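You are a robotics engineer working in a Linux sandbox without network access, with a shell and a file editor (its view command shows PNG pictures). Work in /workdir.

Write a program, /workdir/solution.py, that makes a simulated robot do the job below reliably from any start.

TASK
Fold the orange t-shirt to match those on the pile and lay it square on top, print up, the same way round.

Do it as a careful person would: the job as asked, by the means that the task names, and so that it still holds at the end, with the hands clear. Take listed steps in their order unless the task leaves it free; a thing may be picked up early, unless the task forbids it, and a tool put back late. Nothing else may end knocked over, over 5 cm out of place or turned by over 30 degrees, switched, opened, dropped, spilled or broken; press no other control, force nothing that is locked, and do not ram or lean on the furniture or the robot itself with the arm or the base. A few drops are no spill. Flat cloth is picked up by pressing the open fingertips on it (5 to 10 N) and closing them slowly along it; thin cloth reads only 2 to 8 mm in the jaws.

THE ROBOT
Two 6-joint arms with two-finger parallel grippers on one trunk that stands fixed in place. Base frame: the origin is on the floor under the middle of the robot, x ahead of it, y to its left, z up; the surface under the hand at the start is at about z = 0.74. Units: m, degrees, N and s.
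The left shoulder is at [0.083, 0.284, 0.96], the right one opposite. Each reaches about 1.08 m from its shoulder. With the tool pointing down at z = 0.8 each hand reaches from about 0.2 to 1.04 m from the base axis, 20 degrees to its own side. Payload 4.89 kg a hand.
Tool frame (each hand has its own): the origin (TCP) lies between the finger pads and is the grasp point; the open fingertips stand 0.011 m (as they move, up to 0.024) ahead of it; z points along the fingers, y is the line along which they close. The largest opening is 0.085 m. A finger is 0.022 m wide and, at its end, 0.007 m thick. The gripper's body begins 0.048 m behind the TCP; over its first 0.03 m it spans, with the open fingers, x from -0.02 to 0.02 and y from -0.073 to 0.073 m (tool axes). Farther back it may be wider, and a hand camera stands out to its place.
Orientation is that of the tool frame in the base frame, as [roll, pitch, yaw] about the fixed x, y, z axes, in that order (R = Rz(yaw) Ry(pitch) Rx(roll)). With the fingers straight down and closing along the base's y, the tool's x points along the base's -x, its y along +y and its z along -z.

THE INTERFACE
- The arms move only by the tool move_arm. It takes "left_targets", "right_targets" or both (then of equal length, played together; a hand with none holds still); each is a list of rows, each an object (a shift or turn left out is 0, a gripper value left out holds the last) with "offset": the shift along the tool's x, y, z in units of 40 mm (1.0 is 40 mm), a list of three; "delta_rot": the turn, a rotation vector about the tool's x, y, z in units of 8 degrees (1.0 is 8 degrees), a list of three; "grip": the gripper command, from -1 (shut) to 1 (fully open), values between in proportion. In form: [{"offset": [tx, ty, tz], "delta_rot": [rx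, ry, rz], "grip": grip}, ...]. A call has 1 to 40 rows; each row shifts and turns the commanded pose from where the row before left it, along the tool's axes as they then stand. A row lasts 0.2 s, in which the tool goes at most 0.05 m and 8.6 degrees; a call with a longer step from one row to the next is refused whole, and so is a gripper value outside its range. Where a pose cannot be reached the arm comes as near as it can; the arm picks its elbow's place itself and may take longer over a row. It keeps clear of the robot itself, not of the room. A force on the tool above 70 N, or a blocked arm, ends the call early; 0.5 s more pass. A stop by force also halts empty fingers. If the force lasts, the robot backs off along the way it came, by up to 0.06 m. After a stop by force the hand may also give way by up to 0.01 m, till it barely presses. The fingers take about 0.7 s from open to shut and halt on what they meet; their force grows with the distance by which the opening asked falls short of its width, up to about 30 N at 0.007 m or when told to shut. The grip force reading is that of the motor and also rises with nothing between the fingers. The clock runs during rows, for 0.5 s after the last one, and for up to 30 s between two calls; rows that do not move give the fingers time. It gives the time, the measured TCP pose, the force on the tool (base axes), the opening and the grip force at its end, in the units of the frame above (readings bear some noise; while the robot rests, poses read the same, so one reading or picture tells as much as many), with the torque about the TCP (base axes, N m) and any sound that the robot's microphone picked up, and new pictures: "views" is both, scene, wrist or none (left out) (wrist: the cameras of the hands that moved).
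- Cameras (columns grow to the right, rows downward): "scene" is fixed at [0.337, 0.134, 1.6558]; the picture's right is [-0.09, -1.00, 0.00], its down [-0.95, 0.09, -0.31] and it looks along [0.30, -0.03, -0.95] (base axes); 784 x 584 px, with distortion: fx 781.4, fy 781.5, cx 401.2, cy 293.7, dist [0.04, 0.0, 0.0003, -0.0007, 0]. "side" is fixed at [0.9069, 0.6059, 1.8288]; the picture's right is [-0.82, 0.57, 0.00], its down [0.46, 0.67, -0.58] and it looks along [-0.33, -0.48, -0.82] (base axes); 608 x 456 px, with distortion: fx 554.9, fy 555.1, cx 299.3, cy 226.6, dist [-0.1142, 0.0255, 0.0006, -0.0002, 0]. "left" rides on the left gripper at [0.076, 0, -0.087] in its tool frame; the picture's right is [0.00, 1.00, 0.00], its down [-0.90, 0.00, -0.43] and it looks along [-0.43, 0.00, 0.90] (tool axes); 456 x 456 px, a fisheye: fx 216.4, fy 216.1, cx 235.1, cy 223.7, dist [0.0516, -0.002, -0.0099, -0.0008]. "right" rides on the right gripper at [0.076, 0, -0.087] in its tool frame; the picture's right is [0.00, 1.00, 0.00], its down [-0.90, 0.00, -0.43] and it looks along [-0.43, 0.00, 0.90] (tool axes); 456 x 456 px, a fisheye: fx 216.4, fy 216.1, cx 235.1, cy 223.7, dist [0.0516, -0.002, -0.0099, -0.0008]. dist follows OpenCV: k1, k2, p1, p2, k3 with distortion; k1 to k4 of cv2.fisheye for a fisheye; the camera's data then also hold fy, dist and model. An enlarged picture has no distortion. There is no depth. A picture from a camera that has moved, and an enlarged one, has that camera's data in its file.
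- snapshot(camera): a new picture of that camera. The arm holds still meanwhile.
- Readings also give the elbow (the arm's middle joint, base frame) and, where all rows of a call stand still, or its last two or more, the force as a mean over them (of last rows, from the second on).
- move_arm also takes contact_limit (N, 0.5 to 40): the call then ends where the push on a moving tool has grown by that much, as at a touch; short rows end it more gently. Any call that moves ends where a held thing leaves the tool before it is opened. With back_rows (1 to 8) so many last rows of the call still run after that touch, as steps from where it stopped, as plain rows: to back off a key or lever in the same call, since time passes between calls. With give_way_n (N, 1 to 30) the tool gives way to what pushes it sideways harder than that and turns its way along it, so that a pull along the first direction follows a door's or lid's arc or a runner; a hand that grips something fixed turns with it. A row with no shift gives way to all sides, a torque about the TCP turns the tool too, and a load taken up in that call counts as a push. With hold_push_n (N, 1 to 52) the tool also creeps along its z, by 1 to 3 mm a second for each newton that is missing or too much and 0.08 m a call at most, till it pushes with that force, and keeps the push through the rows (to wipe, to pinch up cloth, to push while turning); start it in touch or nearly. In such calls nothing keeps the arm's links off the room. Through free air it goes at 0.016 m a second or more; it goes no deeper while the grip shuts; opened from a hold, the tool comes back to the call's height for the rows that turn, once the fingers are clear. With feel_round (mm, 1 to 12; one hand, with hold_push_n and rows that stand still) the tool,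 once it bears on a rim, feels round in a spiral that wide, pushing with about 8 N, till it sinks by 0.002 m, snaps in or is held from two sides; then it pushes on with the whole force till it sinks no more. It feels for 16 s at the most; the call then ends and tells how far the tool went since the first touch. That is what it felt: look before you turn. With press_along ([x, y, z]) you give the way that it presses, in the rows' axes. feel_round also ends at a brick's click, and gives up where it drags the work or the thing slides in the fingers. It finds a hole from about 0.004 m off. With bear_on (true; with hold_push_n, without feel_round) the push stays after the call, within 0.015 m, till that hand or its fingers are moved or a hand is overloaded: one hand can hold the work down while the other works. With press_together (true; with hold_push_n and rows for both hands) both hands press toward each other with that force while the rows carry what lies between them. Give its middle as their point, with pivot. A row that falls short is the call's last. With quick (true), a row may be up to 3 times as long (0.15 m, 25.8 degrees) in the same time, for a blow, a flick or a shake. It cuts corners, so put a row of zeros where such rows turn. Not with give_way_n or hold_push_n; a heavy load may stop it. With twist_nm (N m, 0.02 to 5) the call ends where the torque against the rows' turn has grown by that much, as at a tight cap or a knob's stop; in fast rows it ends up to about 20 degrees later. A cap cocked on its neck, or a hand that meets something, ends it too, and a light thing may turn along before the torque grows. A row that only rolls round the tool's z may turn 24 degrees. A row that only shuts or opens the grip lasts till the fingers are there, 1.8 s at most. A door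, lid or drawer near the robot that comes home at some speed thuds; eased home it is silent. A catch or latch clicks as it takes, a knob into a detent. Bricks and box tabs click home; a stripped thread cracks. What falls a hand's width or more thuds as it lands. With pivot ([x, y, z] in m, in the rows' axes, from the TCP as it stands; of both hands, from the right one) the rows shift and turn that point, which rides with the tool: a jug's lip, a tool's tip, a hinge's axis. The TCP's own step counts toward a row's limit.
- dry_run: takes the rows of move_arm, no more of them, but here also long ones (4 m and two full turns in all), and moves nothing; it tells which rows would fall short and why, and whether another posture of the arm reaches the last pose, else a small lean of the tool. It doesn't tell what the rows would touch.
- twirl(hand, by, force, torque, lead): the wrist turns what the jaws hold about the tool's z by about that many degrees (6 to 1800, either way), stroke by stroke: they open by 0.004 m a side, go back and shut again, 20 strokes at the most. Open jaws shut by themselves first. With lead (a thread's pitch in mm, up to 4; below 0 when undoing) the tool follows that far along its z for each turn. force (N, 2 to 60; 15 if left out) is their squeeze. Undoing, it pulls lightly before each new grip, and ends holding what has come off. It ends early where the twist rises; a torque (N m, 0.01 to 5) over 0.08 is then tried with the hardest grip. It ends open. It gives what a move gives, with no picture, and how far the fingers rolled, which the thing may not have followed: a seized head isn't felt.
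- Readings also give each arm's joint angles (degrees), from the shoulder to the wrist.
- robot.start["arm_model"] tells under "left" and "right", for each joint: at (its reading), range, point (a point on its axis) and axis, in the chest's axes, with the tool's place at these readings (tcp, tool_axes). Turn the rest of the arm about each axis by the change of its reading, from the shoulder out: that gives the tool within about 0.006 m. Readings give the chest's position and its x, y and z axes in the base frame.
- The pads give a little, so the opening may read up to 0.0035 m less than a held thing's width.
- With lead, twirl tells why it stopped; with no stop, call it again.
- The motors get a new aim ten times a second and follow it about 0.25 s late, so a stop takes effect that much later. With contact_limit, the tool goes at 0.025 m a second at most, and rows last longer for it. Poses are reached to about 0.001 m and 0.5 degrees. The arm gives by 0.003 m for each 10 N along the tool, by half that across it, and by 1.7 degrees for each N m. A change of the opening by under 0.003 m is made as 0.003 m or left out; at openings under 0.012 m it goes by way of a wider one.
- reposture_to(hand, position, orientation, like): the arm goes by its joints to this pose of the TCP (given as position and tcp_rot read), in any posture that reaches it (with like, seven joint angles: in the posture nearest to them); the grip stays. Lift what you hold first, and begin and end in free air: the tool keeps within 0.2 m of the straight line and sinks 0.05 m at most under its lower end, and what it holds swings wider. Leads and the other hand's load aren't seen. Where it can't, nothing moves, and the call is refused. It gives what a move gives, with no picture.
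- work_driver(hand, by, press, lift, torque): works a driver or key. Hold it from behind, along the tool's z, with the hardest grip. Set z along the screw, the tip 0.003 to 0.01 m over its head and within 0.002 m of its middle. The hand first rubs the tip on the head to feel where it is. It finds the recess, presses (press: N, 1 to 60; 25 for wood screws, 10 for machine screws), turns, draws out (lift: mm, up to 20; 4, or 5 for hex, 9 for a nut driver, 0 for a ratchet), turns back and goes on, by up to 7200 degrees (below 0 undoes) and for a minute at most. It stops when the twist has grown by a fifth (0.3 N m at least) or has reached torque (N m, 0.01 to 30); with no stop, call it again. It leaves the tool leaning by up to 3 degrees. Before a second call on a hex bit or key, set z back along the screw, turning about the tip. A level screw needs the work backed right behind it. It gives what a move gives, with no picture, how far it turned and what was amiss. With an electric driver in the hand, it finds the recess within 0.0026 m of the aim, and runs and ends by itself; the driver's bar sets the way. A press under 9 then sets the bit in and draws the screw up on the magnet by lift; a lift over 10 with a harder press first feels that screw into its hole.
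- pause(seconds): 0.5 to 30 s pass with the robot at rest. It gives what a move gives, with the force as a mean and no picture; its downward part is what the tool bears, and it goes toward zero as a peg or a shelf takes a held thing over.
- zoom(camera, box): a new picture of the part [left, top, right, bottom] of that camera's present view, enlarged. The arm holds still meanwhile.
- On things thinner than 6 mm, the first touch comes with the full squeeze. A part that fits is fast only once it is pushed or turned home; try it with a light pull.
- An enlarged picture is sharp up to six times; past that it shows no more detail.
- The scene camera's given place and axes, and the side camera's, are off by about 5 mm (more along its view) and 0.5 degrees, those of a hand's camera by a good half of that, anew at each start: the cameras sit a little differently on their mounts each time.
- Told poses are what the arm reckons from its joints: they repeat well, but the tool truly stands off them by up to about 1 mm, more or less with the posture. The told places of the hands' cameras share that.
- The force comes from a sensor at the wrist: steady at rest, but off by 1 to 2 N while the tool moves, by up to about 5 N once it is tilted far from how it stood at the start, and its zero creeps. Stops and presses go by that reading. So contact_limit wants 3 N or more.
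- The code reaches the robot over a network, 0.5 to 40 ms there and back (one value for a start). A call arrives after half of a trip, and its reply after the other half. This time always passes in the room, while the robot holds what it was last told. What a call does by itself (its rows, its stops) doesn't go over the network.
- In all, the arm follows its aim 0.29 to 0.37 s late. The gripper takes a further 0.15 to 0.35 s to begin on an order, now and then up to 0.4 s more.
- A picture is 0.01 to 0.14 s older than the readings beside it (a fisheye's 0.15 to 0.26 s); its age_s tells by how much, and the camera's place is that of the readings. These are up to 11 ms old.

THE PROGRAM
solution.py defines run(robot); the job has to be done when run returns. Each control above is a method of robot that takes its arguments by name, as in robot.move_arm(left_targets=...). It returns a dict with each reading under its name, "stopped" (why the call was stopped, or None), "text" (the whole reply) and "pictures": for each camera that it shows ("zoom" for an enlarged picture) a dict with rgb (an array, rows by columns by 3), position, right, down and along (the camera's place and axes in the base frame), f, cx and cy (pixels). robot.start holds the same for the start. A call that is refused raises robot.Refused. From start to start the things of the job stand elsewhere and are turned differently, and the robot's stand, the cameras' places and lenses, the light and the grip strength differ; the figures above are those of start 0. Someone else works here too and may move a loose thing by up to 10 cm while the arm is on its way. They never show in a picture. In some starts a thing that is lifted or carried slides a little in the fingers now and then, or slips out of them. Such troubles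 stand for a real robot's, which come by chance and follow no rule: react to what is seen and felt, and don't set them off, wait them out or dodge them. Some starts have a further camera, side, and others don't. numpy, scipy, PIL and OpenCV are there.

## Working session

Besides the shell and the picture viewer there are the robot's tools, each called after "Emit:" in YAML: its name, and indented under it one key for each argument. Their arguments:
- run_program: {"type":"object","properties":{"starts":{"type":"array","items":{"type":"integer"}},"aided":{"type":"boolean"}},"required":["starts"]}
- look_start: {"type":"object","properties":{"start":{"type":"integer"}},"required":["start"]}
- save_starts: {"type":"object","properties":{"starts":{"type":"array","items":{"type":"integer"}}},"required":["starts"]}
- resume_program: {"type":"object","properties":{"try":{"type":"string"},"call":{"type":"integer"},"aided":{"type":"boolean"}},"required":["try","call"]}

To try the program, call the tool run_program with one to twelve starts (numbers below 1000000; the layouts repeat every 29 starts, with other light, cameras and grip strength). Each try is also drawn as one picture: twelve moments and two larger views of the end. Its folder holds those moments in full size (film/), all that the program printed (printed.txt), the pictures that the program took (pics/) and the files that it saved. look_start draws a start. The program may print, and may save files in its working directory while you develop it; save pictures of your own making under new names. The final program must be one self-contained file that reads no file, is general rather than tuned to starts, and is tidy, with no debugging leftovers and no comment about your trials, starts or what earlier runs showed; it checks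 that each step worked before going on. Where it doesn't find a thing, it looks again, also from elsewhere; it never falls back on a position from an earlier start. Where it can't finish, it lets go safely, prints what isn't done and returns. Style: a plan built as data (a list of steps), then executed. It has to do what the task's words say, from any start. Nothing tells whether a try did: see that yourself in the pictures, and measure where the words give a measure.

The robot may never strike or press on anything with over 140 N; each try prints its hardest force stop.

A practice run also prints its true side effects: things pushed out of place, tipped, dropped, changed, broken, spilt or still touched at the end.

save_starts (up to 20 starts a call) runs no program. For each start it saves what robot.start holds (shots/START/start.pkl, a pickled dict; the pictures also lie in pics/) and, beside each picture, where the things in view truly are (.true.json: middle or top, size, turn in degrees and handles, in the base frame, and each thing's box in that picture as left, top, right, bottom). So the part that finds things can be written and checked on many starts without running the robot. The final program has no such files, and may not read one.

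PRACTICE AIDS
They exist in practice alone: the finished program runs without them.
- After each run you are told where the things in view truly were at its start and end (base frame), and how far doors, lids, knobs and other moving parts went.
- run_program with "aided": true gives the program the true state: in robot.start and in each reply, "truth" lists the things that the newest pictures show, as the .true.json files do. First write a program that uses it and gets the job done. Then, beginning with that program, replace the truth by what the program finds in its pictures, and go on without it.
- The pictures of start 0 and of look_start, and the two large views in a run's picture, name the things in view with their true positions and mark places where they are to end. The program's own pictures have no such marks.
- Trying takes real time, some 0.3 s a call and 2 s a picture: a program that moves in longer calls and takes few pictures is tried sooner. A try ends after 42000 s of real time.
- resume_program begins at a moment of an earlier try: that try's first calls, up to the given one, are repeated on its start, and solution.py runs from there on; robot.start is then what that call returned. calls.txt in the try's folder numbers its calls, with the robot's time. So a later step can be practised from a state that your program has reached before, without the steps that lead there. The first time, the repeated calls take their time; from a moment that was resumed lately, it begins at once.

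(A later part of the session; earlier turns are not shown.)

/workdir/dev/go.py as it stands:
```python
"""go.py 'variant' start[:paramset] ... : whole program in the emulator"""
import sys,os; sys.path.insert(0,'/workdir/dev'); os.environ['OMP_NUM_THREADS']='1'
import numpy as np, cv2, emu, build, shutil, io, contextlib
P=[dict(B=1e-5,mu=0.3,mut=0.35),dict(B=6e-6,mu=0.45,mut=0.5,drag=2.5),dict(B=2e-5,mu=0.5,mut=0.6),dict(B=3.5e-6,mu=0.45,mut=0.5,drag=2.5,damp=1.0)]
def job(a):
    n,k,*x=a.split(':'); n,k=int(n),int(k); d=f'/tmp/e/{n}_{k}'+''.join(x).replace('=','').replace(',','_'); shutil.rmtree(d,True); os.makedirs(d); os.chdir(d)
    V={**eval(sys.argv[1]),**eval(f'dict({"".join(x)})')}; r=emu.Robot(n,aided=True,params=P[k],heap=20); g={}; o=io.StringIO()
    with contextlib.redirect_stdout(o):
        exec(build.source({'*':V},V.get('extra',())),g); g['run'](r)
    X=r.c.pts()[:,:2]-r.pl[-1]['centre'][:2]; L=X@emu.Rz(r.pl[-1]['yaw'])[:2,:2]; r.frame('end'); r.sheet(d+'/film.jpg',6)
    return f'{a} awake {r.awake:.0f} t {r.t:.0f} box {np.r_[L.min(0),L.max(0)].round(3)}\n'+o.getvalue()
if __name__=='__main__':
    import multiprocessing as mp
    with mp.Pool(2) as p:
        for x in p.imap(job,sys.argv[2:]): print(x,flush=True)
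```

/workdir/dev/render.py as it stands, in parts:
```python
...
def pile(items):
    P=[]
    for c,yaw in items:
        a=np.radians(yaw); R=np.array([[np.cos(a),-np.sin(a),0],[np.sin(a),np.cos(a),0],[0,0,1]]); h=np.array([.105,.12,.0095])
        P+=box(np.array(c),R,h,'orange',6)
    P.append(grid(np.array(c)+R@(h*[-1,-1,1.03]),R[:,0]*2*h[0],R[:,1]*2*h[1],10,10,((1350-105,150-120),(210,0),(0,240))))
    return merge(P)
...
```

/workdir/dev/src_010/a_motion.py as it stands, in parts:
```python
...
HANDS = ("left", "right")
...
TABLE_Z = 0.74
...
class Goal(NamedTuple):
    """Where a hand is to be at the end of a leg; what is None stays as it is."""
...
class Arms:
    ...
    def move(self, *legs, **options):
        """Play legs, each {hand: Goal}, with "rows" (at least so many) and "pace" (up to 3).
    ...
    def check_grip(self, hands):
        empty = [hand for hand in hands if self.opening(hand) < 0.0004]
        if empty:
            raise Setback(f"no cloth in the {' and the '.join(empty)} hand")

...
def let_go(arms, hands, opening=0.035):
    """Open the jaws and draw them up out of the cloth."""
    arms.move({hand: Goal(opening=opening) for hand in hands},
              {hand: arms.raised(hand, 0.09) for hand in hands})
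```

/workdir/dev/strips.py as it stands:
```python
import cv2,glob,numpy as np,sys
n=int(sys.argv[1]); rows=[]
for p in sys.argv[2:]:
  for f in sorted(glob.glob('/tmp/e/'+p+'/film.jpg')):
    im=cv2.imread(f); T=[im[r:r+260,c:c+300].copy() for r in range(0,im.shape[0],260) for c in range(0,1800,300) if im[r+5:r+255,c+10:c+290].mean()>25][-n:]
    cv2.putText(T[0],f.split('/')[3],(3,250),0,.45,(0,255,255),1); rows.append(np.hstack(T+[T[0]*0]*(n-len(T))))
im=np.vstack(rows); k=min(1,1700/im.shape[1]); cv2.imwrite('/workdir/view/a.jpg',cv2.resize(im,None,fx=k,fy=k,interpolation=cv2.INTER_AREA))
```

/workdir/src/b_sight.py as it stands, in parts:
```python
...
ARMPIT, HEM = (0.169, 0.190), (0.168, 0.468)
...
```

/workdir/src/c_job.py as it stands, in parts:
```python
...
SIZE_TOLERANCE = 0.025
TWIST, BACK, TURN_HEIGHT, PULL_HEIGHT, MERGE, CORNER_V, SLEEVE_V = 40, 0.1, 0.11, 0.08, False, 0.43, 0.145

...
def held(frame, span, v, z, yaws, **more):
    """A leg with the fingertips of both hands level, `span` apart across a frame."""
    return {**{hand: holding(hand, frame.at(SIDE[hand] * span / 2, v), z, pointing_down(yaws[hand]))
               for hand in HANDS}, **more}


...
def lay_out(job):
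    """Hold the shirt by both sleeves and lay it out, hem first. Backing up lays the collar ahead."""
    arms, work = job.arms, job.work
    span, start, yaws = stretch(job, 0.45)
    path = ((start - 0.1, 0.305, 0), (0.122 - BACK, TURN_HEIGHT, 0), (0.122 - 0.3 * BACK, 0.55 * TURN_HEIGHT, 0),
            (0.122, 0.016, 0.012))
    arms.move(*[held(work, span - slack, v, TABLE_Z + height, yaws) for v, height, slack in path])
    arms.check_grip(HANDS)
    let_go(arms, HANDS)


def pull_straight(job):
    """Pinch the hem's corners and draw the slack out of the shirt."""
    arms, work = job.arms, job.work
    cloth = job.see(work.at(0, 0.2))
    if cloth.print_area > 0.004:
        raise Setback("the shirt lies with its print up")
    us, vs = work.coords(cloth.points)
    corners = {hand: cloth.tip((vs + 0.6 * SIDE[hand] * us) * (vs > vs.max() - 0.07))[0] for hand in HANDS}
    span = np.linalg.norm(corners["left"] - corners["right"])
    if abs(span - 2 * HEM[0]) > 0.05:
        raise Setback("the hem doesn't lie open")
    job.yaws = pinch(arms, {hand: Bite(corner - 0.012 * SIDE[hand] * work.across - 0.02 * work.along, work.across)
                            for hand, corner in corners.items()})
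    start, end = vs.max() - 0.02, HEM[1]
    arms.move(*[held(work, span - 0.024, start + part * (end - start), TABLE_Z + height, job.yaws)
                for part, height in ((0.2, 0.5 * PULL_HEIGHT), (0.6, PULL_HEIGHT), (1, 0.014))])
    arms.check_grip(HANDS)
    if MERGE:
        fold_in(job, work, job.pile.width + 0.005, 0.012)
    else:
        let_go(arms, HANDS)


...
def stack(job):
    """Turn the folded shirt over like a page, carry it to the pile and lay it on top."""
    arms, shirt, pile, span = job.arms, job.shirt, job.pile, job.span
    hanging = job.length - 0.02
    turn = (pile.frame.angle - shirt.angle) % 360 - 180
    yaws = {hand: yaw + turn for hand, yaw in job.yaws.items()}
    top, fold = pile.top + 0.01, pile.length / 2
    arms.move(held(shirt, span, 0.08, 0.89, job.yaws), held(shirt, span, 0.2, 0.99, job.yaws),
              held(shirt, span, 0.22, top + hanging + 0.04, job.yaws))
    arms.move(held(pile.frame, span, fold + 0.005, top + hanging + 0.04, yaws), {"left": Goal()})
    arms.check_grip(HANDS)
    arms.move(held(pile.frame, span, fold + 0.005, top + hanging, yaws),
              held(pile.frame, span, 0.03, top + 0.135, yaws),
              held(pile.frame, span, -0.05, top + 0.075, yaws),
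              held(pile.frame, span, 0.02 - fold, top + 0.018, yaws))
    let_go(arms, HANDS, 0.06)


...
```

View /workdir/view/a.jpg

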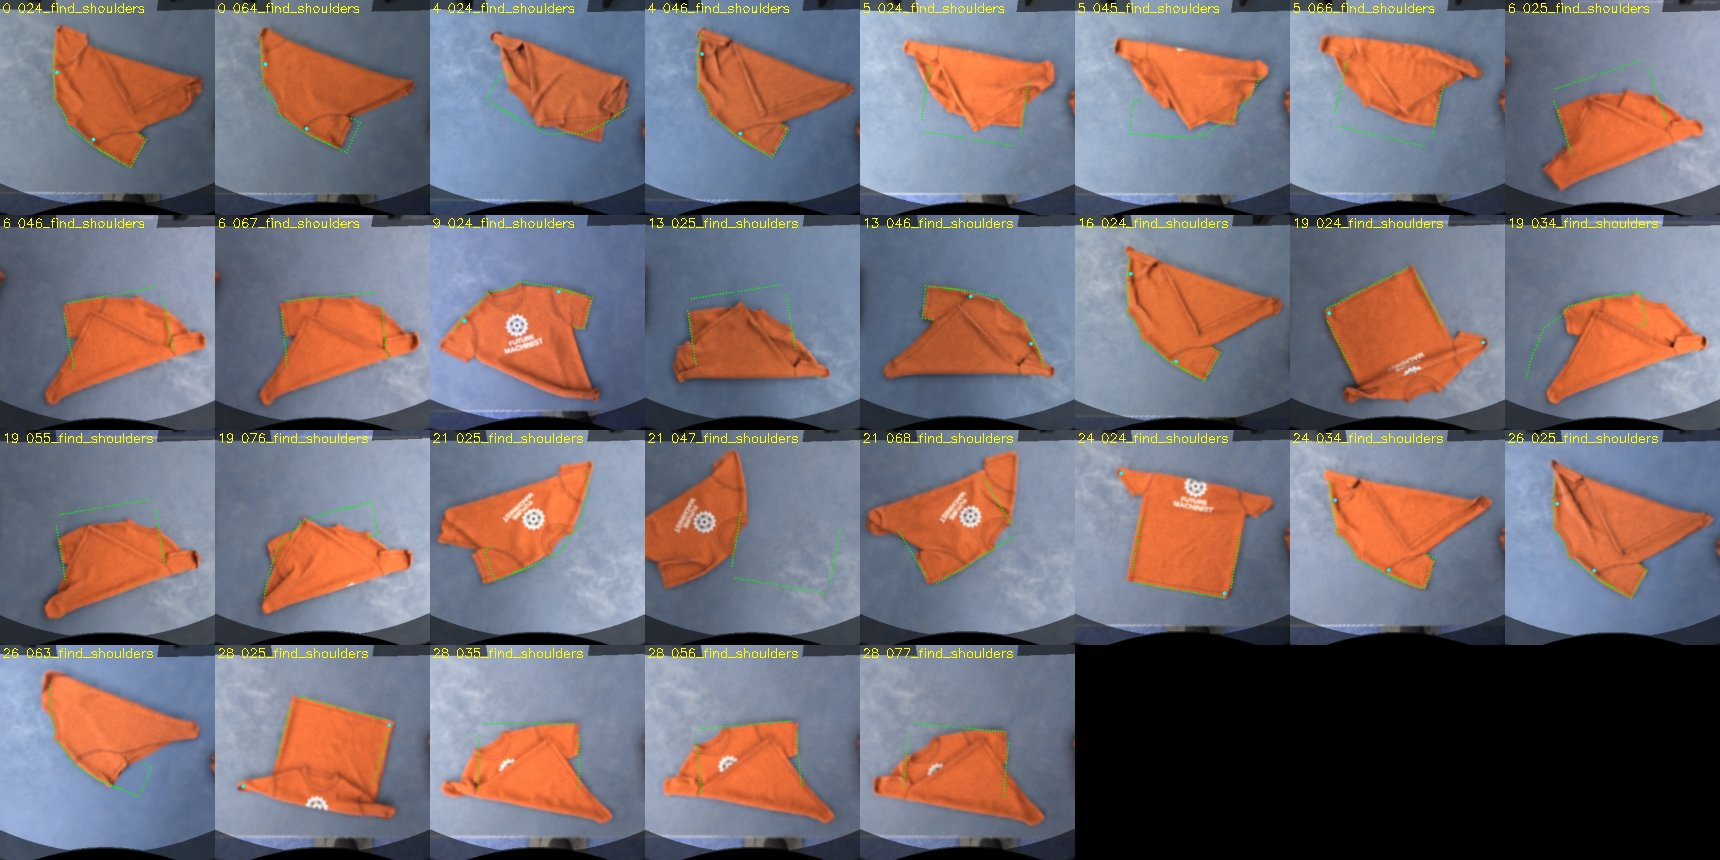

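```bash
cd /workdir && cat dev/lay.py; cat dev/emu.py; python3 dev/lay.py 2>&1 | head -40
```

```text
import json,glob,pickle,numpy as np
def things(n):
    th={}
    for f in sorted(glob.glob(f'/workdir/shots/{n}/pics/*.true.json')):
        for t in json.load(open(f))['things']: th[(t['name'],round(t['centre'][2],2) if 'centre' in t else 0)]=t
    return th
def layout(n):
    th=things(n); tee=[t for k,t in th.items() if k[0]=='orange t-shirt']; pile=sorted([t for k,t in th.items() if k[0].startswith('folded')],key=lambda t:t['centre'][2])
    return (tee[0] if tee else None),pile,[k for k in th if 't-shirt' not in k[0]]
if __name__=='__main__':
  for n in range(29):
    tee,pile,o=layout(n)
    p=pile[-1]; c=np.array(p['centre'][:2]); a=np.radians(p['yaw']+90); e=np.array([np.cos(a),np.sin(a)]); f=np.array([-e[1],e[0]])
    s=np.sign(c[1]); base=np.array([0.06,-s*0.42])
    lat=f*np.sign(-s*f[1]); near=-e*np.sign(e[0])
    d=lambda q:np.linalg.norm(q-base)
    print(n,'heap',tee['centre'][:2],'tip',tee['own_corners'][3],'pile',p['centre'],'dir %4.0f'%((np.degrees(a)+180)%360-180),'near %.2f far %.2f'%(d(c+near*0.11+lat*0.085),d(c-near*0.11+lat*0.085)),o)
"""Offline stand-in for the robot: own cloth, own renderer."""
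import sys; sys.path.insert(0,'/workdir/dev')
import numpy as np, cv2, pickle, copy, time, os
from scipy.spatial.transform import Rotation as Rot
import kin, render, lay
from cloth import *
HANDS=('left','right'); DT=0.01
EDGE={0:.396,1:.186,2:.499,3:.447,4:.34,5:.356,6:.19,7:.548,8:.448,9:.351,10:.496,11:.446,13:.19,14:.498,15:.497,16:.349,18:.445,19:.186,21:.244,22:.193,23:.19,24:.35,25:.502,26:.29,27:.2,28:.40}
def ext(w): return np.interp(w,[0,.02,.04,.06,.085],[.0242,.0243,.0228,.019,.011])
def Rz(a): return Rot.from_euler('z',a,degrees=True).as_matrix()
class Refused(Exception): pass
class Robot:
    Refused=Refused
    def __init__(s,n,seed=0,aided=False,params=None,heap=None,slip=0.0):
        s.rng=np.random.default_rng(seed*100+n); s.aided=aided; s.n=n; s.slip=slip
        st=pickle.load(open(f'/workdir/shots/{n}/start.pkl','rb')); tee,pl,_=lay.layout(n); s.pl=pl
        pc=np.array(pl[-1]['centre']); hc=tee['centre']
        x0=EDGE.get(n,0.2 if pc[1]>0 else max(0.2,min(hc[0],pc[0])-0.24)); yc=pc[1]-np.sign(pc[1])*0.36
        s.tab=(x0,x0+.75,yc-.7,yc+.7); s.room=render.room(s.tab)
        s.params=params or {}; s.c=c=Cloth(**s.params)
        c.set_box(0,np.array([x0+.375,yc,.641]),np.eye(3),np.array([.375,.7,.1]),c.mut); c.set_box(2,np.array([.6,0,-.5]),np.eye(3),np.array([3,3,.5]),.5); c.nb=3
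        s.put_pile(np.zeros(2))
        if heap is not None:
            X=np.load(f'/workdir/dev/heaps/{heap}.npy'); tip=X[c.corners[3]]; want=np.array(tee['own_corners'][3])-hc
            X=X@Rz(np.degrees(np.arctan2(want[1],want[0])-np.arctan2(tip[1],tip[0]))).T+[hc[0],hc[1],0]; c.x[:,:3]=X-ORG
        s.cam={k:{a:b for a,b in p.items() if a!='rgb'} for k,p in st['pictures'].items()}; s.size={k:p['rgb'].shape[1::-1] for k,p in st['pictures'].items()}
        s.err={k:(s.rng.normal(0,.0015,3),Rot.from_rotvec(s.rng.normal(0,.003,3)).as_matrix()) for k in s.cam}
        s.cmd={h:(np.array(st[h+'_position']),Rot.from_euler('xyz',st[h+'_tcp_rot'],degrees=True)) for h in HANDS}
        s.p={h:s.cmd[h][0].copy() for h in HANDS}; s.R={h:s.cmd[h][1].as_matrix() for h in HANDS}
        s.w={h:.085 for h in HANDS}; s.wc=dict(s.w); s.held={h:None for h in HANDS}; s.closing={h:False for h in HANDS}; s.F={h:np.zeros(3) for h in HANDS}
        s.t=0; s.calm=99; s.calls=0; s.film=[]; s.warned=set(); s.awake=0; s.longest=0; s.notes=[]; s.filmdt=None; s.model=st['arm_model']
        s.start=s.reply(None,list(s.cam)); s.start['arm_model']=s.model
    def put_pile(s,d):
        for p in s.pl: p['centre']=[p['centre'][0]+d[0],p['centre'][1]+d[1],p['centre'][2]]
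        p=s.pl[-1]; s.pilemesh=render.pile([(q['centre'],q['yaw']) for q in s.pl])
        s.c.set_box(1,np.array([*p['centre'][:2],.75]),Rz(p['yaw']),np.array([.106,.121,.053]),0.6)
    def warn(s,key,msg):
        if (key,s.calls) not in s.warned: s.warned.add((key,s.calls)); s.notes.append(msg); print(f'  !! call {s.calls} t={s.t:.1f} {msg}')
    def parts(s,own=None,arms=True):
        P=[render.shirt(s.c),s.room,s.pilemesh]
        for h in HANDS:
            P+=render.hand(s.p[h],s.R[h],s.w[h],ext(s.w[h]))
            if arms:
                caps=kin.ik(h,s.p[h],s.R[h])[2]
                for a,b,r in caps[:4] if h==own else caps[:6]+caps[8:]: P+=render.rod(a,b,r,'grey')
        return P
    def camera(s,k):
        c=dict(s.cam[k])
        if k in HANDS:
            R=s.R[k]; c.update(position=s.p[k]+R@[.076,0,-.087],right=R@[0,1,0],down=R@[-.9038,0,-.4279],along=R@[-.4279,0,.9038])
        return c
    def shoot(s,k,c,size):
        d,E=s.err[k]; true={**c,'position':c['position']+d,**{a:E@c[a] for a in ('right','down','along')}}
        return {**c,'rgb':render.draw(true,size,s.parts(k),s.rng,len(s.c.T))}
    def truth(s):
        X=s.c.pts().astype(float)
        return [dict(name='orange t-shirt',centre=((X.min(0)+X.max(0))/2).round(3).tolist(),own_corners=X[s.c.corners].round(3).tolist(),neck=X[s.c.neck].round(3).tolist(),top_z=round(X[:,2].max(),3),lies_open=0)]+s.pl[::-1]
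    def reply(s,stopped,cams=()):
        d=dict(stopped=stopped,text='',time=s.t,pictures={k:s.shoot(k,s.camera(k),s.size[k]) for k in cams})
        for h in HANDS:
            d[h+'_position']=s.p[h].round(4).tolist(); d[h+'_tcp_rot']=Rot.from_matrix(s.R[h]).as_euler('xyz',degrees=True).round(1).tolist()
            d[h+'_wrist_force']=s.F[h].round(1).tolist(); d[h+'_gripper_width']=round(s.w[h],4); d[h+'_grasp_force']=20.*(s.wc[h]<.003)
            d[h+'_joint angles']=np.insert(kin.ik(h,s.p[h],s.R[h])[0],2,0).round(1).tolist()
        if s.aided: d['truth']=s.truth()
        return d
    def capture(s,h):
        X=s.c.pts().astype(float); R=s.R[h]; w=s.w[h]; tip=s.p[h]+R[:,2]*ext(w)
        y=R[:,1]*[1,1,0]; y/=np.linalg.norm(y); x=np.cross([0,0,1],y); d=X-tip; a=d@x; b=d@y
        m=(abs(a)<.013)&(abs(b)<w/2+.008)&(d[:,2]<.035)&(d[:,2]>-.012)
        if not m.any() or d[m,2].max()<-.006: return None
        under=[(m&(b*g>w/2-.005)).any() for g in (1,-1)]
        g=1 if under[0] else -1 if under[1] else np.sign(b[m].mean()); e=max(0.003,(b[m]*g).min()+.008)
        m&=abs(b)<max(.011,.35*w) if all(under) else b*g<e+max(.005,(w/2-e)*.7)
        if not m.any(): return None
        i=np.flatnonzero(m); zc=d[i,2].mean(); hgt=d[i,2]-zc; e=max(e,(b[i]*g).max()-.003) if not all(under) else e; r=e-b[i]*g
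        if all(under): loc=lambda f:np.c_[a[i],b[i]*(1-.75*f),d[i,2]+f*(abs(b[i]).max()-.002-abs(b[i]))*.9]
        else: loc=lambda f:np.c_[a[i],g*(e*(1-f)-r*np.cos(1.3*f)+hgt*np.sin(1.3*f)),zc+hgt*np.cos(1.3*f)+np.maximum(r,0)*np.sin(1.3*f)]
        M=np.c_[x,y,[0,0,1]]; nl=len(i)/3
        return dict(i=i,w0=w,path=[(tip+loc(f)@M.T-s.p[h])@R for f in np.linspace(0,1,11)],f=0,gap=min(.009,.0012*max(2,nl)))
    def tick(s,target):
        I=[]; G=[]; near=False
        for h in HANDS:
            if h in target: s.p[h],s.R[h]=target[h]
            if s.wc[h]<s.w[h]-1e-6:
                if s.wc[h]<.015 and not s.closing[h]: s.closing[h]=True; s.held[h]=s.capture(h)
                s.w[h]=max(s.wc[h],s.w[h]-.1*DT,s.held[h]['gap'] if s.held[h] else 0)
            elif s.wc[h]>s.w[h]+1e-6:
                s.w[h]=min(s.wc[h],s.w[h]+.1*DT)
                if s.w[h]>.016: s.held[h]=None; s.closing[h]=False
            H=s.held[h]
            if H and s.slip and s.p[h][2]>.85 and s.rng.random()<s.slip*DT: s.held[h]=H=None; s.slipped=h; print('  slip',h,round(s.t,1))
            if H:
                H['f']=f=max(H['f'],min(1,(H['w0']-s.w[h])/max(H['w0']-.013,.002))); k=min(int(f*10),9); q=f*10-k
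                I.append(H['i']); G.append(s.p[h]+(H['path'][k]*(1-q)+H['path'][k+1]*q)@s.R[h].T)
        if I: s.calm=0
        if s.calm<30:
            s.c.set_pins(np.concatenate(I) if I else [],np.vstack(G) if I else None,20); F=s.c.advance(20); k=0; s.awake+=DT
            for h in HANDS:
                n=len(s.held[h]['i']) if s.held[h] else 0; s.F[h]=0.9*s.F[h]+0.1*F[k:k+n].sum(0); k+=n
            s.calm=s.calm+(1 if np.percentile(abs(s.c.v),98)<.02 else .15)
        else:
            s.c.v[:]=0
            for h in HANDS: s.F[h]*=0
        s.t+=DT
        if s.filmdt and int(s.t/s.filmdt)!=int((s.t-DT)/s.filmdt) and s.calm<30: s.frame()
    def check(s):
        C={}
        for h in HANDS:
            q,ex,C[h]=kin.ik(h,s.p[h],s.R[h])
            if ex>0.001: s.warn(h+'reach',f'{h} out of reach by {ex:.3f} at {s.p[h].round(2)}')
            if q[2]>164 or not -66<q[3]<273 or abs(q[5])>175 or not 12<q[4]<168: s.warn(h+'joint',f'{h} joint limit {q.round()}')
            for j,(a,b,r) in enumerate(C[h]):
                for e in (a,b):
                    p=s.pl[-1]; l=(e-p['centre'])@Rz(p['yaw']); floor=.802 if abs(l[0])<.1075+r*.7 and abs(l[1])<.122+r*.7 else .74
                    if j>1 and e[2]-r<floor-(.008 if j==7 else 0): s.warn(h+'low',f'{h} part {j} touches {"pile" if floor>.75 else "table"}')
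        if np.linalg.norm(s.p['left']-s.p['right'])<.55:
            g=kin.gap(C['left'][2:],C['right'][2:])
            if g[0]<.01: s.warn('gap',f'arms {g[0]:.3f} apart, parts {g[1]+2},{g[2]+2}')
    def move_arm(s,left_targets=None,right_targets=None,views=None,quick=False,contact_limit=None,**kw):
        assert not kw,kw
        rows={h:r for h,r in zip(HANDS,(left_targets,right_targets)) if r}; N=len(next(iter(rows.values()))); s.calls+=1; a0=s.awake
        if not all(len(r)==N for r in rows.values()) or N>40: raise Refused('rows')
        path={h:[] for h in rows}; grips={h:[] for h in rows}; cur={h:s.cmd[h] for h in rows}; w={h:s.wc[h] for h in rows}; m=3 if quick else 1
        for k in range(N):
            n=20
            for h in rows:
                x=rows[h][k]; o=np.array(x.get('offset',[0,0,0]))*.04; t=np.array(x.get('delta_rot',[0,0,0]))*8.
                if np.linalg.norm(o)>.05*m or (np.linalg.norm(t)>8.6*m and not (abs(t[:2]).max()+abs(o).max()<1e-6 and abs(t[2])<=24)) or abs(x.get('grip',0))>1: raise Refused(f'row too long {o} {t}')
                if contact_limit: n=max(n,int(np.linalg.norm(o)/.025/DT))
                if 'grip' in x and abs(o).max()+abs(t).max()<1e-6 and abs((x['grip']+1)*.0425-w[h])>.003: n=max(n,int((abs((x['grip']+1)*.0425-w[h])/.1+.3)/DT))
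            for h in rows:
                x=rows[h][k]; o=np.array(x.get('offset',[0,0,0]))*.04; t=np.radians(np.array(x.get('delta_rot',[0,0,0]))*8.); p,r=cur[h]; f=np.arange(1,n+1)[:,None]/n
                if 'grip' in x: w[h]=(x['grip']+1)*.0425
                path[h].append(np.c_[p+f*r.apply(o),(r*Rot.from_rotvec(f*t)).as_matrix().reshape(n,9)]); grips[h]+=[w[h]]*n; cur[h]=(p+r.apply(o),r*Rot.from_rotvec(t))
        ker=np.convolve(np.ones(20),np.exp(-np.arange(28)/7.)); ker=np.r_[np.zeros(3),ker/ker.sum()]; S={}
        for h in rows:
            A=np.vstack(path[h]); first=np.r_[s.cmd[h][0],s.cmd[h][1].as_matrix().ravel()]; path[h]=A; A=np.vstack([np.tile(first,(len(ker)-1,1)),A,np.tile(A[-1],(50,1))])
            A=np.stack([np.convolve(A[:,j],ker,'valid') for j in range(12)],1); S[h]=(A[:,:3],Rot.from_matrix(A[:,3:].reshape(-1,3,3)).as_matrix())
        stopped=None; F0={h:s.F[h].copy() for h in rows}; s.slipped=None
        for i in range(len(A)):
            for h in rows:
                if i>=25: s.wc[h]=grips[h][min(i-25,len(grips[h])-1)]
            s.tick({h:(S[h][0][i],S[h][1][i]) for h in rows})
            if i%10==0: s.check()
            if contact_limit and any(np.linalg.norm(s.F[h]-F0[h])>contact_limit for h in rows): stopped='stopped: the force on the tool changed by as much as was asked'
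            if contact_limit and any((s.p[h]+s.R[h][:,2]*ext(s.w[h]))[2]<.7385 for h in rows): stopped='stopped: the force on the tool changed by as much as was asked'
            if s.slipped: stopped=f'stopped ({s.slipped} hand): the held thing left the tool'
            if stopped:
                cur={h:(s.p[h].copy(),Rot.from_matrix(s.R[h])) for h in rows}
                for _ in range(50): s.tick({})
                break
        s.cmd.update(cur)
        if s.awake-a0>7: s.warn('long',f'{s.awake-a0:.1f} s of cloth in one call')
        if s.awake>a0 and not s.filmdt: s.frame()
        return s.reply(stopped,{None:[],'none':[],'scene':['scene'],'wrist':list(rows),'both':['scene']+list(rows)}[views])
    def pause(s,seconds):
        for _ in range(int(seconds/DT)): s.tick({})
        return s.reply(None)
    def snapshot(s,camera): return s.reply(None,[camera])
    def zoom(s,camera,box):
        c=s.camera(camera); l,t,r,b=box; k=456/max(r-l,b-t); c={a:v for a,v in c.items() if a not in ('dist','model','fy')}
        c.update(f=c['f']*k,cx=(c['cx']-l)*k,cy=(c['cy']-t)*k); d=s.reply(None); d['pictures']={'zoom':s.shoot(camera,c,(456,456))}; return d
    def frame(s,tag=''):
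        X=s.c.pts(); c=(X.min(0)+X.max(0))/2; high=X[:,2].max()>.9
        cam=render.lookat(c+([.9,.55,.45] if high else [-.12,0,1.1]),c,[0,0,1] if high else [1,0,0],380 if high else 420,(300,260))
        im=render.draw(cam,(300,260),s.parts(arms=False),None,len(s.c.T)).copy(); cv2.putText(im,f'{s.calls} {s.t:.1f} {tag}',(3,14),0,.45,(255,255,0),1); s.film.append(im)
    def sheet(s,path,cols=6,sel=None):
        F=s.film if sel is None else s.film[sel]; F=F+[F[0]*0]*(-len(F)%cols)
        cv2.imwrite(path,np.vstack([np.hstack(F[i:i+cols]) for i in range(0,len(F),cols)])[...,::-1],[1,80])
def make_heap(seed):
    rng=np.random.default_rng(seed); c=Cloth(); c.set_box(0,np.array([.6,0,.641]),np.eye(3),np.array([.9,.9,.1]),.5); c.nb=1
    q=[rng.uniform(-.15,.15),rng.uniform(.05,.42)]; idx=np.flatnonzero(np.hypot(*(c.uv-q).T)<.014); P0=c.pts()[idx]; m=P0.mean(0); ph=rng.uniform(0,6,2)
    for i in range(330):
        t=i*DT; z=np.interp(t,[0,1.2,1.6,3.3],[0,.55,.55,.07]); a=np.interp(t,[1.6,3.3],[0,rng.uniform(0,1)*0+150*(-1)**seed])
        c.set_pins(idx,m+(P0-m)@Rz(a).T+[.03*np.sin(4*t+ph[0])*min(t,1),.03*np.sin(3*t+ph[1])*min(t,1),z],20); c.advance(20)
    c.set_pins([],None,20)
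    for i in range(120): c.advance(20)
    X=c.pts().astype(float); X[:,:2]-=(X[:,:2].min(0)+X[:,:2].max(0))/2; os.makedirs('/workdir/dev/heaps',exist_ok=True); np.save(f'/workdir/dev/heaps/{seed}.npy',X)
    return X,c
if __name__=='__main__':
    for k in sys.argv[1:]:
        X,c=make_heap(int(k)); print(k,np.ptp(X,axis=0).round(3),[(round(np.hypot(*X[i,:2]),3),round(X[i,2],3)) for i in c.corners],np.hypot(*X[:,:2].T).max().round(3))
0 heap [0.629, 0.073] tip [0.67, 0.213, 0.747] pile [0.668, -0.303, 0.792] dir  -27 near 0.81 far 1.02 []
1 heap [0.744, 0.036] tip [0.766, -0.108, 0.747] pile [0.693, 0.375, 0.792] dir -151 near 0.88 far 1.09 []
2 heap [0.691, -0.075] tip [0.739, 0.063, 0.747] pile [0.795, -0.507, 0.792] dir   -5 near 1.05 far 1.20 []
3 heap [0.732, 0.102] tip [0.699, 0.244, 0.747] pile [0.652, -0.329, 0.792] dir  -12 near 0.82 far 0.99 []
4 heap [0.617, 0.024] tip [0.614, 0.17, 0.747] pile [0.536, -0.309, 0.792] dir   12 near 0.76 far 0.84 []
5 heap [0.58, -0.025] tip [0.555, 0.119, 0.747] pile [0.619, -0.285, 0.792] dir   16 near 0.78 far 0.87 []
6 heap [0.735, -0.163] tip [0.743, -0.309, 0.747] pile [0.69, 0.235, 0.792] dir  154 near 0.80 far 0.87 []
7 heap [0.776, 0.001] tip [0.728, 0.139, 0.747] pile [0.778, -0.434, 0.792] dir  -27 near 0.98 far 1.19 []
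8 heap [0.7, -0.035] tip [0.72, 0.11, 0.747] pile [0.741, -0.305, 0.792] dir  -21 near 0.86 far 1.06 []
9 heap [0.636, 0.003] tip [0.64, 0.149, 0.747] pile [0.687, -0.28, 0.792] dir   25 near 0.83 far 0.90 []
10 heap [0.749, 0.018] tip [0.802, 0.154, 0.747] pile [0.78, -0.391, 0.792] dir    9 near 0.95 far 1.08 []
11 heap [0.756, 0.066] tip [0.814, 0.2, 0.747] pile [0.758, -0.233, 0.792] dir    1 near 0.82 far 0.99 []
12 heap [0.555, 0.023] tip [0.614, 0.156, 0.747] pile [0.605, -0.363, 0.792] dir   31 near 0.87 far 0.88 []
13 heap [0.755, -0.04] tip [0.72, -0.182, 0.747] pile [0.657, 0.411, 0.792] dir  176 near 0.89 far 1.02 []
14 heap [0.765, -0.073] tip [0.711, 0.063, 0.747] pile [0.775, -0.397, 0.792] dir   16 near 0.96 far 1.06 []
15 heap [0.747, 0.092] tip [0.765, 0.237, 0.747] pile [0.739, -0.34, 0.792] dir  -14 near 0.88 far 1.07 []
16 heap [0.531, 0.047] tip [0.51, 0.191, 0.747] pile [0.602, -0.209, 0.792] dir  -10 near 0.69 far 0.87 []
17 heap [0.568, -0.011] tip [0.607, 0.13, 0.747] pile [0.511, -0.285, 0.792] dir   13 near 0.72 far 0.80 []
18 heap [0.652, -0.032] tip [0.591, 0.102, 0.747] pile [0.657, -0.391, 0.792] dir  -21 near 0.87 far 1.06 []
19 heap [0.724, -0.078] tip [0.675, -0.216, 0.747] pile [0.684, 0.288, 0.792] dir  173 near 0.81 far 0.95 []
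20 heap [0.532, 0.077] tip [0.517, 0.223, 0.747] pile [0.626, -0.259, 0.792] dir   21 near 0.77 far 0.85 []
21 heap [0.779, -0.101] tip [0.8, -0.245, 0.747] pile [0.7, 0.32, 0.792] dir -165 near 0.84 far 1.03 []
22 heap [0.744, -0.046] tip [0.739, -0.192, 0.747] pile [0.72, 0.418, 0.792] dir -157 near 0.93 far 1.13 []
23 heap [0.719, 0.055] tip [0.666, -0.081, 0.747] pile [0.737, 0.377, 0.792] dir  168 near 0.92 far 1.03 []
24 heap [0.631, 0.002] tip [0.688, 0.136, 0.747] pile [0.591, -0.357, 0.792] dir   14 near 0.83 far 0.91 []
25 heap [0.738, 0.009] tip [0.76, 0.154, 0.747] pile [0.761, -0.403, 0.792] dir   -9 near 0.94 far 1.12 []
26 heap [0.556, 0.1] tip [0.511, 0.239, 0.747] pile [0.593, -0.257, 0.792] dir   26 near 0.76 far 0.81 []
27 heap [0.392, -0.023] tip [0.331, 0.111, 0.747] pile [0.406, -0.336, 0.792] dir   -9 near 0.70 far 0.83 []
28 heap [0.662, 0.147] tip [0.691, 0.29, 0.747] pile [0.653, -0.3, 0.792] dir    7 near 0.80 far 0.93 []
```

```bash
cd /workdir && python3 - <<'E'
import re
s=open('src/c_job.py').read()
s=s.replace('''    start, end = vs.max() - 0.02, HEM[1]
    arms.move(*[held(work, span - 0.024, start + part * (end - start), TABLE_Z + height, job.yaws)
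                for part, height in ((0.2, 0.5 * PULL_HEIGHT), (0.6, PULL_HEIGHT), (1, 0.014))])
''','''    end = HEM[1] - 0.02
    top = end - PULL_HEIGHT - 0.06
    path = ((top, PULL_HEIGHT), (top + 0.1, PULL_HEIGHT - 0.04), (end - 0.03, 0.07), (end, 0.014))
    arms.move(*[held(work, span - 0.026, v, TABLE_Z + height, job.yaws) for v, height in path])
''')
s=s.replace('''            (0.122, 0.016, 0.012))
''','''            (0.122, 0.016, 0.012))
    if not BACK:
        path = ((start - 0.1, 0.305, 0), (0.1, 0.07, 0), (0.07, 0.016, 0.012))
''')
open('src/c_job.py','w').write(s)
E
rm -rf /tmp/e/*; time python3 dev/go.py "dict(setbacks=0,extra=('v1','emuflat'),survey='place',first='lay it out',stop='fold_corners')" 4:3:BACK=.1,PULL_HEIGHT=.2 4:3:BACK=.1,PULL_HEIGHT=.3 4:3:BACK=0,PULL_HEIGHT=.47 4:1:BACK=.1,PULL_HEIGHT=.3 4:1:BACK=0,PULL_HEIGHT=.47 4:3:BACK=0,PULL_HEIGHT=.35 2>&1 | grep -v '^$' | cut -c1-150; python3 dev/strips.py 7 '4_*'
```

```text
4:3:BACK=.1,PULL_HEIGHT=.2 awake 18 t 34 box [-0.703 -0.026 -0.169  0.494]
  !! call 8 t=14.6 left out of reach by 0.001 at [0.93 0.36 1.15]
  !! call 9 t=15.3 left out of reach by 0.002 at [0.94 0.36 1.15]
4:3:BACK=.1,PULL_HEIGHT=.3 awake 20 t 35 box [-0.705 -0.029 -0.171  0.492]
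  !! call 8 t=14.6 left out of reach by 0.001 at [0.93 0.36 1.15]
  !! call 9 t=15.3 left out of reach by 0.002 at [0.94 0.36 1.15]
4:3:BACK=0,PULL_HEIGHT=.47 awake 21 t 37 box [-0.678 -0.031 -0.176  0.49 ]
  !! call 8 t=14.6 left out of reach by 0.001 at [0.93 0.36 1.15]
  !! call 9 t=15.3 left out of reach by 0.002 at [0.94 0.36 1.15]
4:1:BACK=.1,PULL_HEIGHT=.3 awake 20 t 35 box [-0.716 -0.029 -0.175  0.49 ]
  !! call 8 t=14.6 left out of reach by 0.001 at [0.93 0.36 1.15]
  !! call 9 t=15.3 left out of reach by 0.002 at [0.94 0.36 1.15]
4:1:BACK=0,PULL_HEIGHT=.47 awake 22 t 39 box [-0.692 -0.029 -0.174  0.489]
  !! call 8 t=14.6 left out of reach by 0.001 at [0.93 0.36 1.15]
  !! call 9 t=15.3 left out of reach by 0.002 at [0.94 0.36 1.15]
Couldn't see that it lies flat: the shirt doesn't lie flat.
Not done: see that it lies flat, fold the corners in, fold the sleeves in, see that the sides are even, fold the hem up, take the folded shirt, lay it
4:3:BACK=0,PULL_HEIGHT=.35 awake 20 t 38 box [-0.717 -0.031 -0.18   0.489]
  !! call 8 t=14.6 left out of reach by 0.001 at [0.93 0.36 1.15]
  !! call 9 t=15.3 left out of reach by 0.002 at [0.94 0.36 1.15]
Couldn't see that it lies flat: the shirt doesn't lie flat.
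Not done: see that it lies flat, fold the corners in, fold the sleeves in, see that the sides are even, fold the hem up, take the folded shirt, lay it
real	1m43.601s
user	3m18.410s
sys	0m0.614s
```

View /workdir/view/a.jpg

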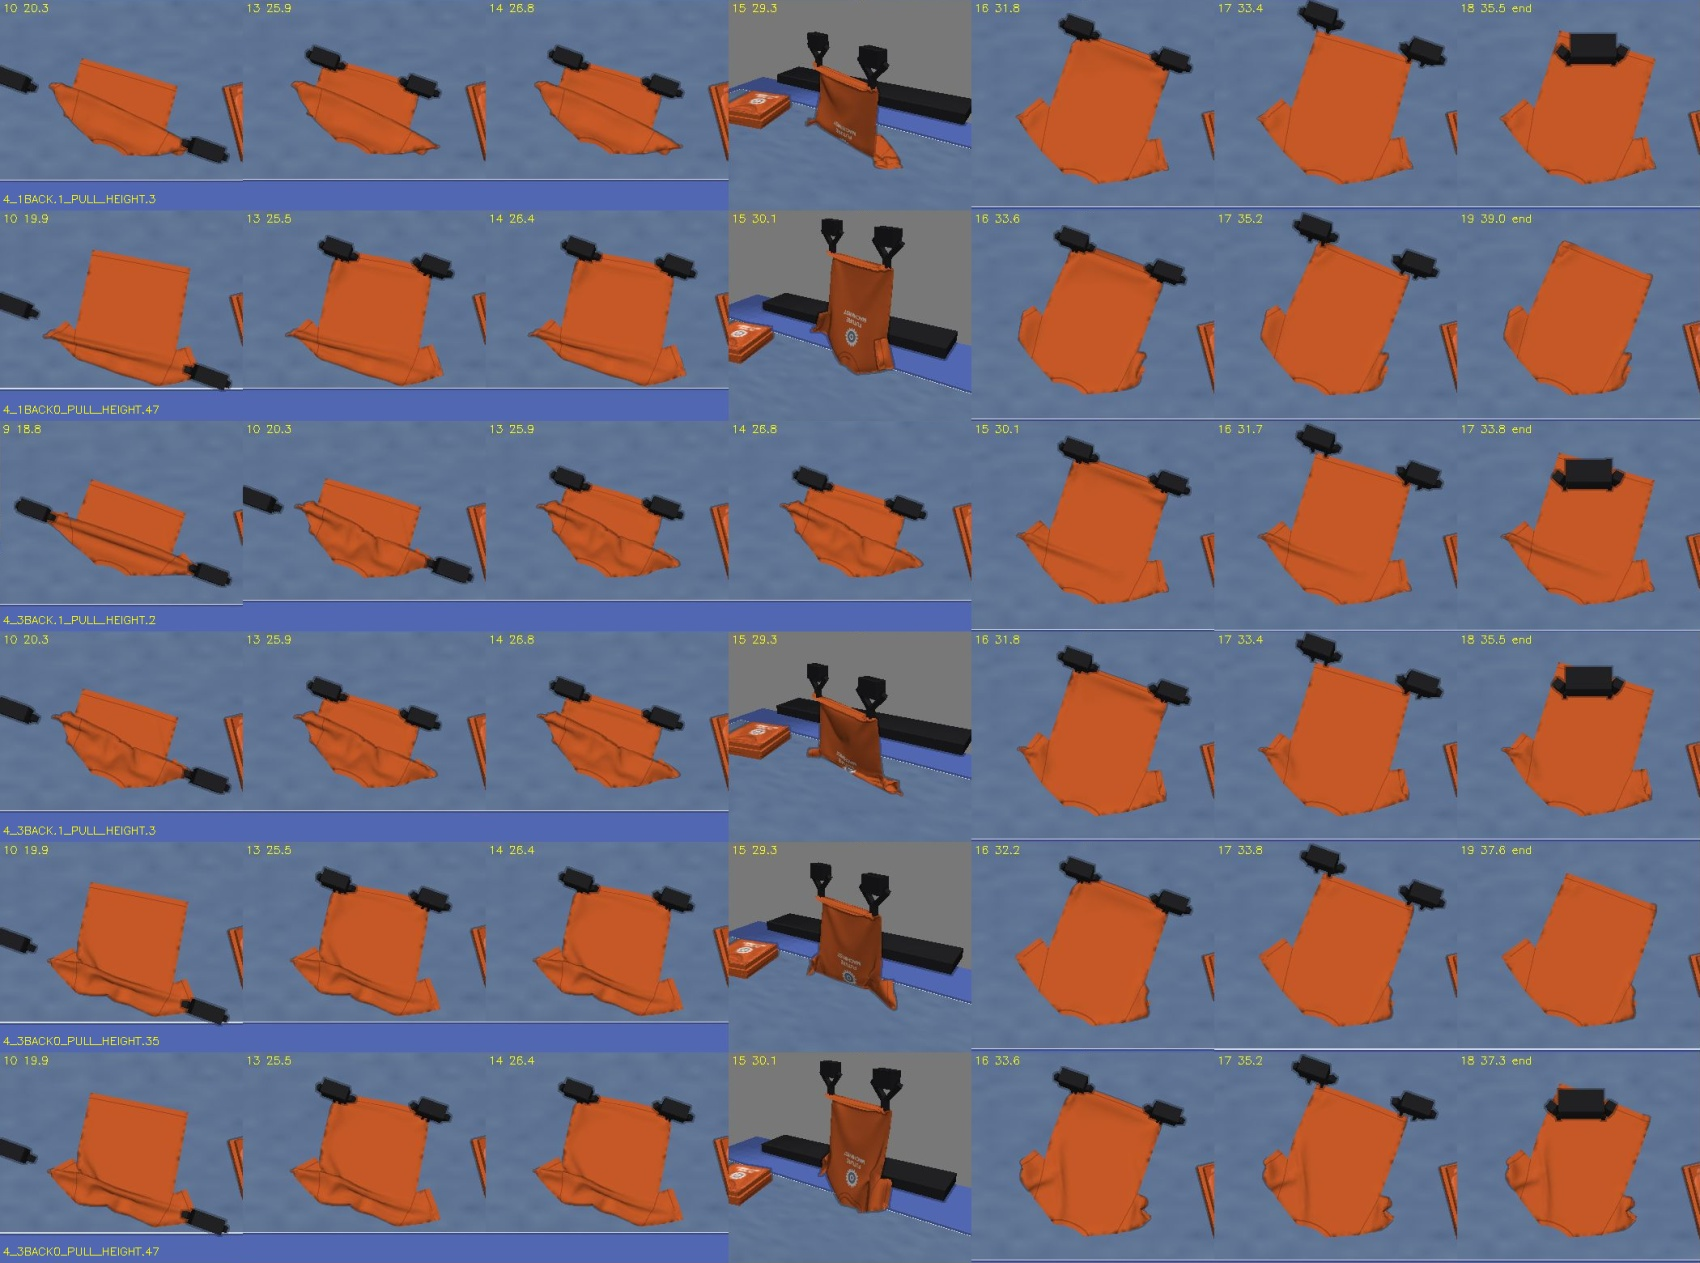

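```bash
cd /workdir && python3 - <<'E'
s=open('src/c_job.py').read()
a=s.index('    arms.move(held(pile.frame, span, fold + 0.005, top + hanging + 0.04, yaws)'); b=s.index('    let_go(arms, HANDS, 0.06)')
s=s[:a]+'''    arms.move(held(pile.frame, span, fold + OVER, top + hanging + 0.04, yaws), {"left": Goal()})
    arms.check_grip(HANDS)
    arms.move(held(pile.frame, span, fold + OVER - 0.02, top + hanging - 0.02, yaws),
              held(pile.frame, span, fold - 0.05, top + 0.14, yaws))
    arms.move(held(pile.frame, span, 0.06 - fold, top + 0.045, yaws),
              held(pile.frame, span, 0.02 - fold, top + 0.018, yaws))
'''+s[b:]
s=s.replace('TWIST, BACK,','OVER = 0.05\nTWIST, BACK,').replace('40, 0.1, 0.11, 0.08, False','40, 0.1, 0.11, 0.29, False')
open('src/c_job.py','w').write(s)
E
rm -rf /tmp/e/*; time python3 dev/go.py "dict(setbacks=0,extra=('v1','emuflat'),survey='place',first='see that it lies flat',SIZE_TOLERANCE=.2,lenient=('evenly',))" 4:3 4:1 2>&1 | grep -v '^$' | cut -c1-150; python3 -c "
import cv2,numpy as np
a=[cv2.imread(f'/tmp/e/4_{k}/film.jpg') for k in (3,1)]
im=np.vstack(a); cv2.imwrite('view/a.jpg',cv2.resize(im,None,fx=.75,fy=.75,interpolation=cv2.INTER_AREA))"
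```

```text
4:3 awake 35 t 67 box [-0.224 -0.176  0.152  0.14 ]
The shirt is folded and lies on the pile.
4:1 awake 35 t 67 box [-0.113 -0.09   0.124  0.182]
The shirt is folded and lies on the pile.
real	1m20.742s
user	2m34.300s
sys	0m0.348s
```

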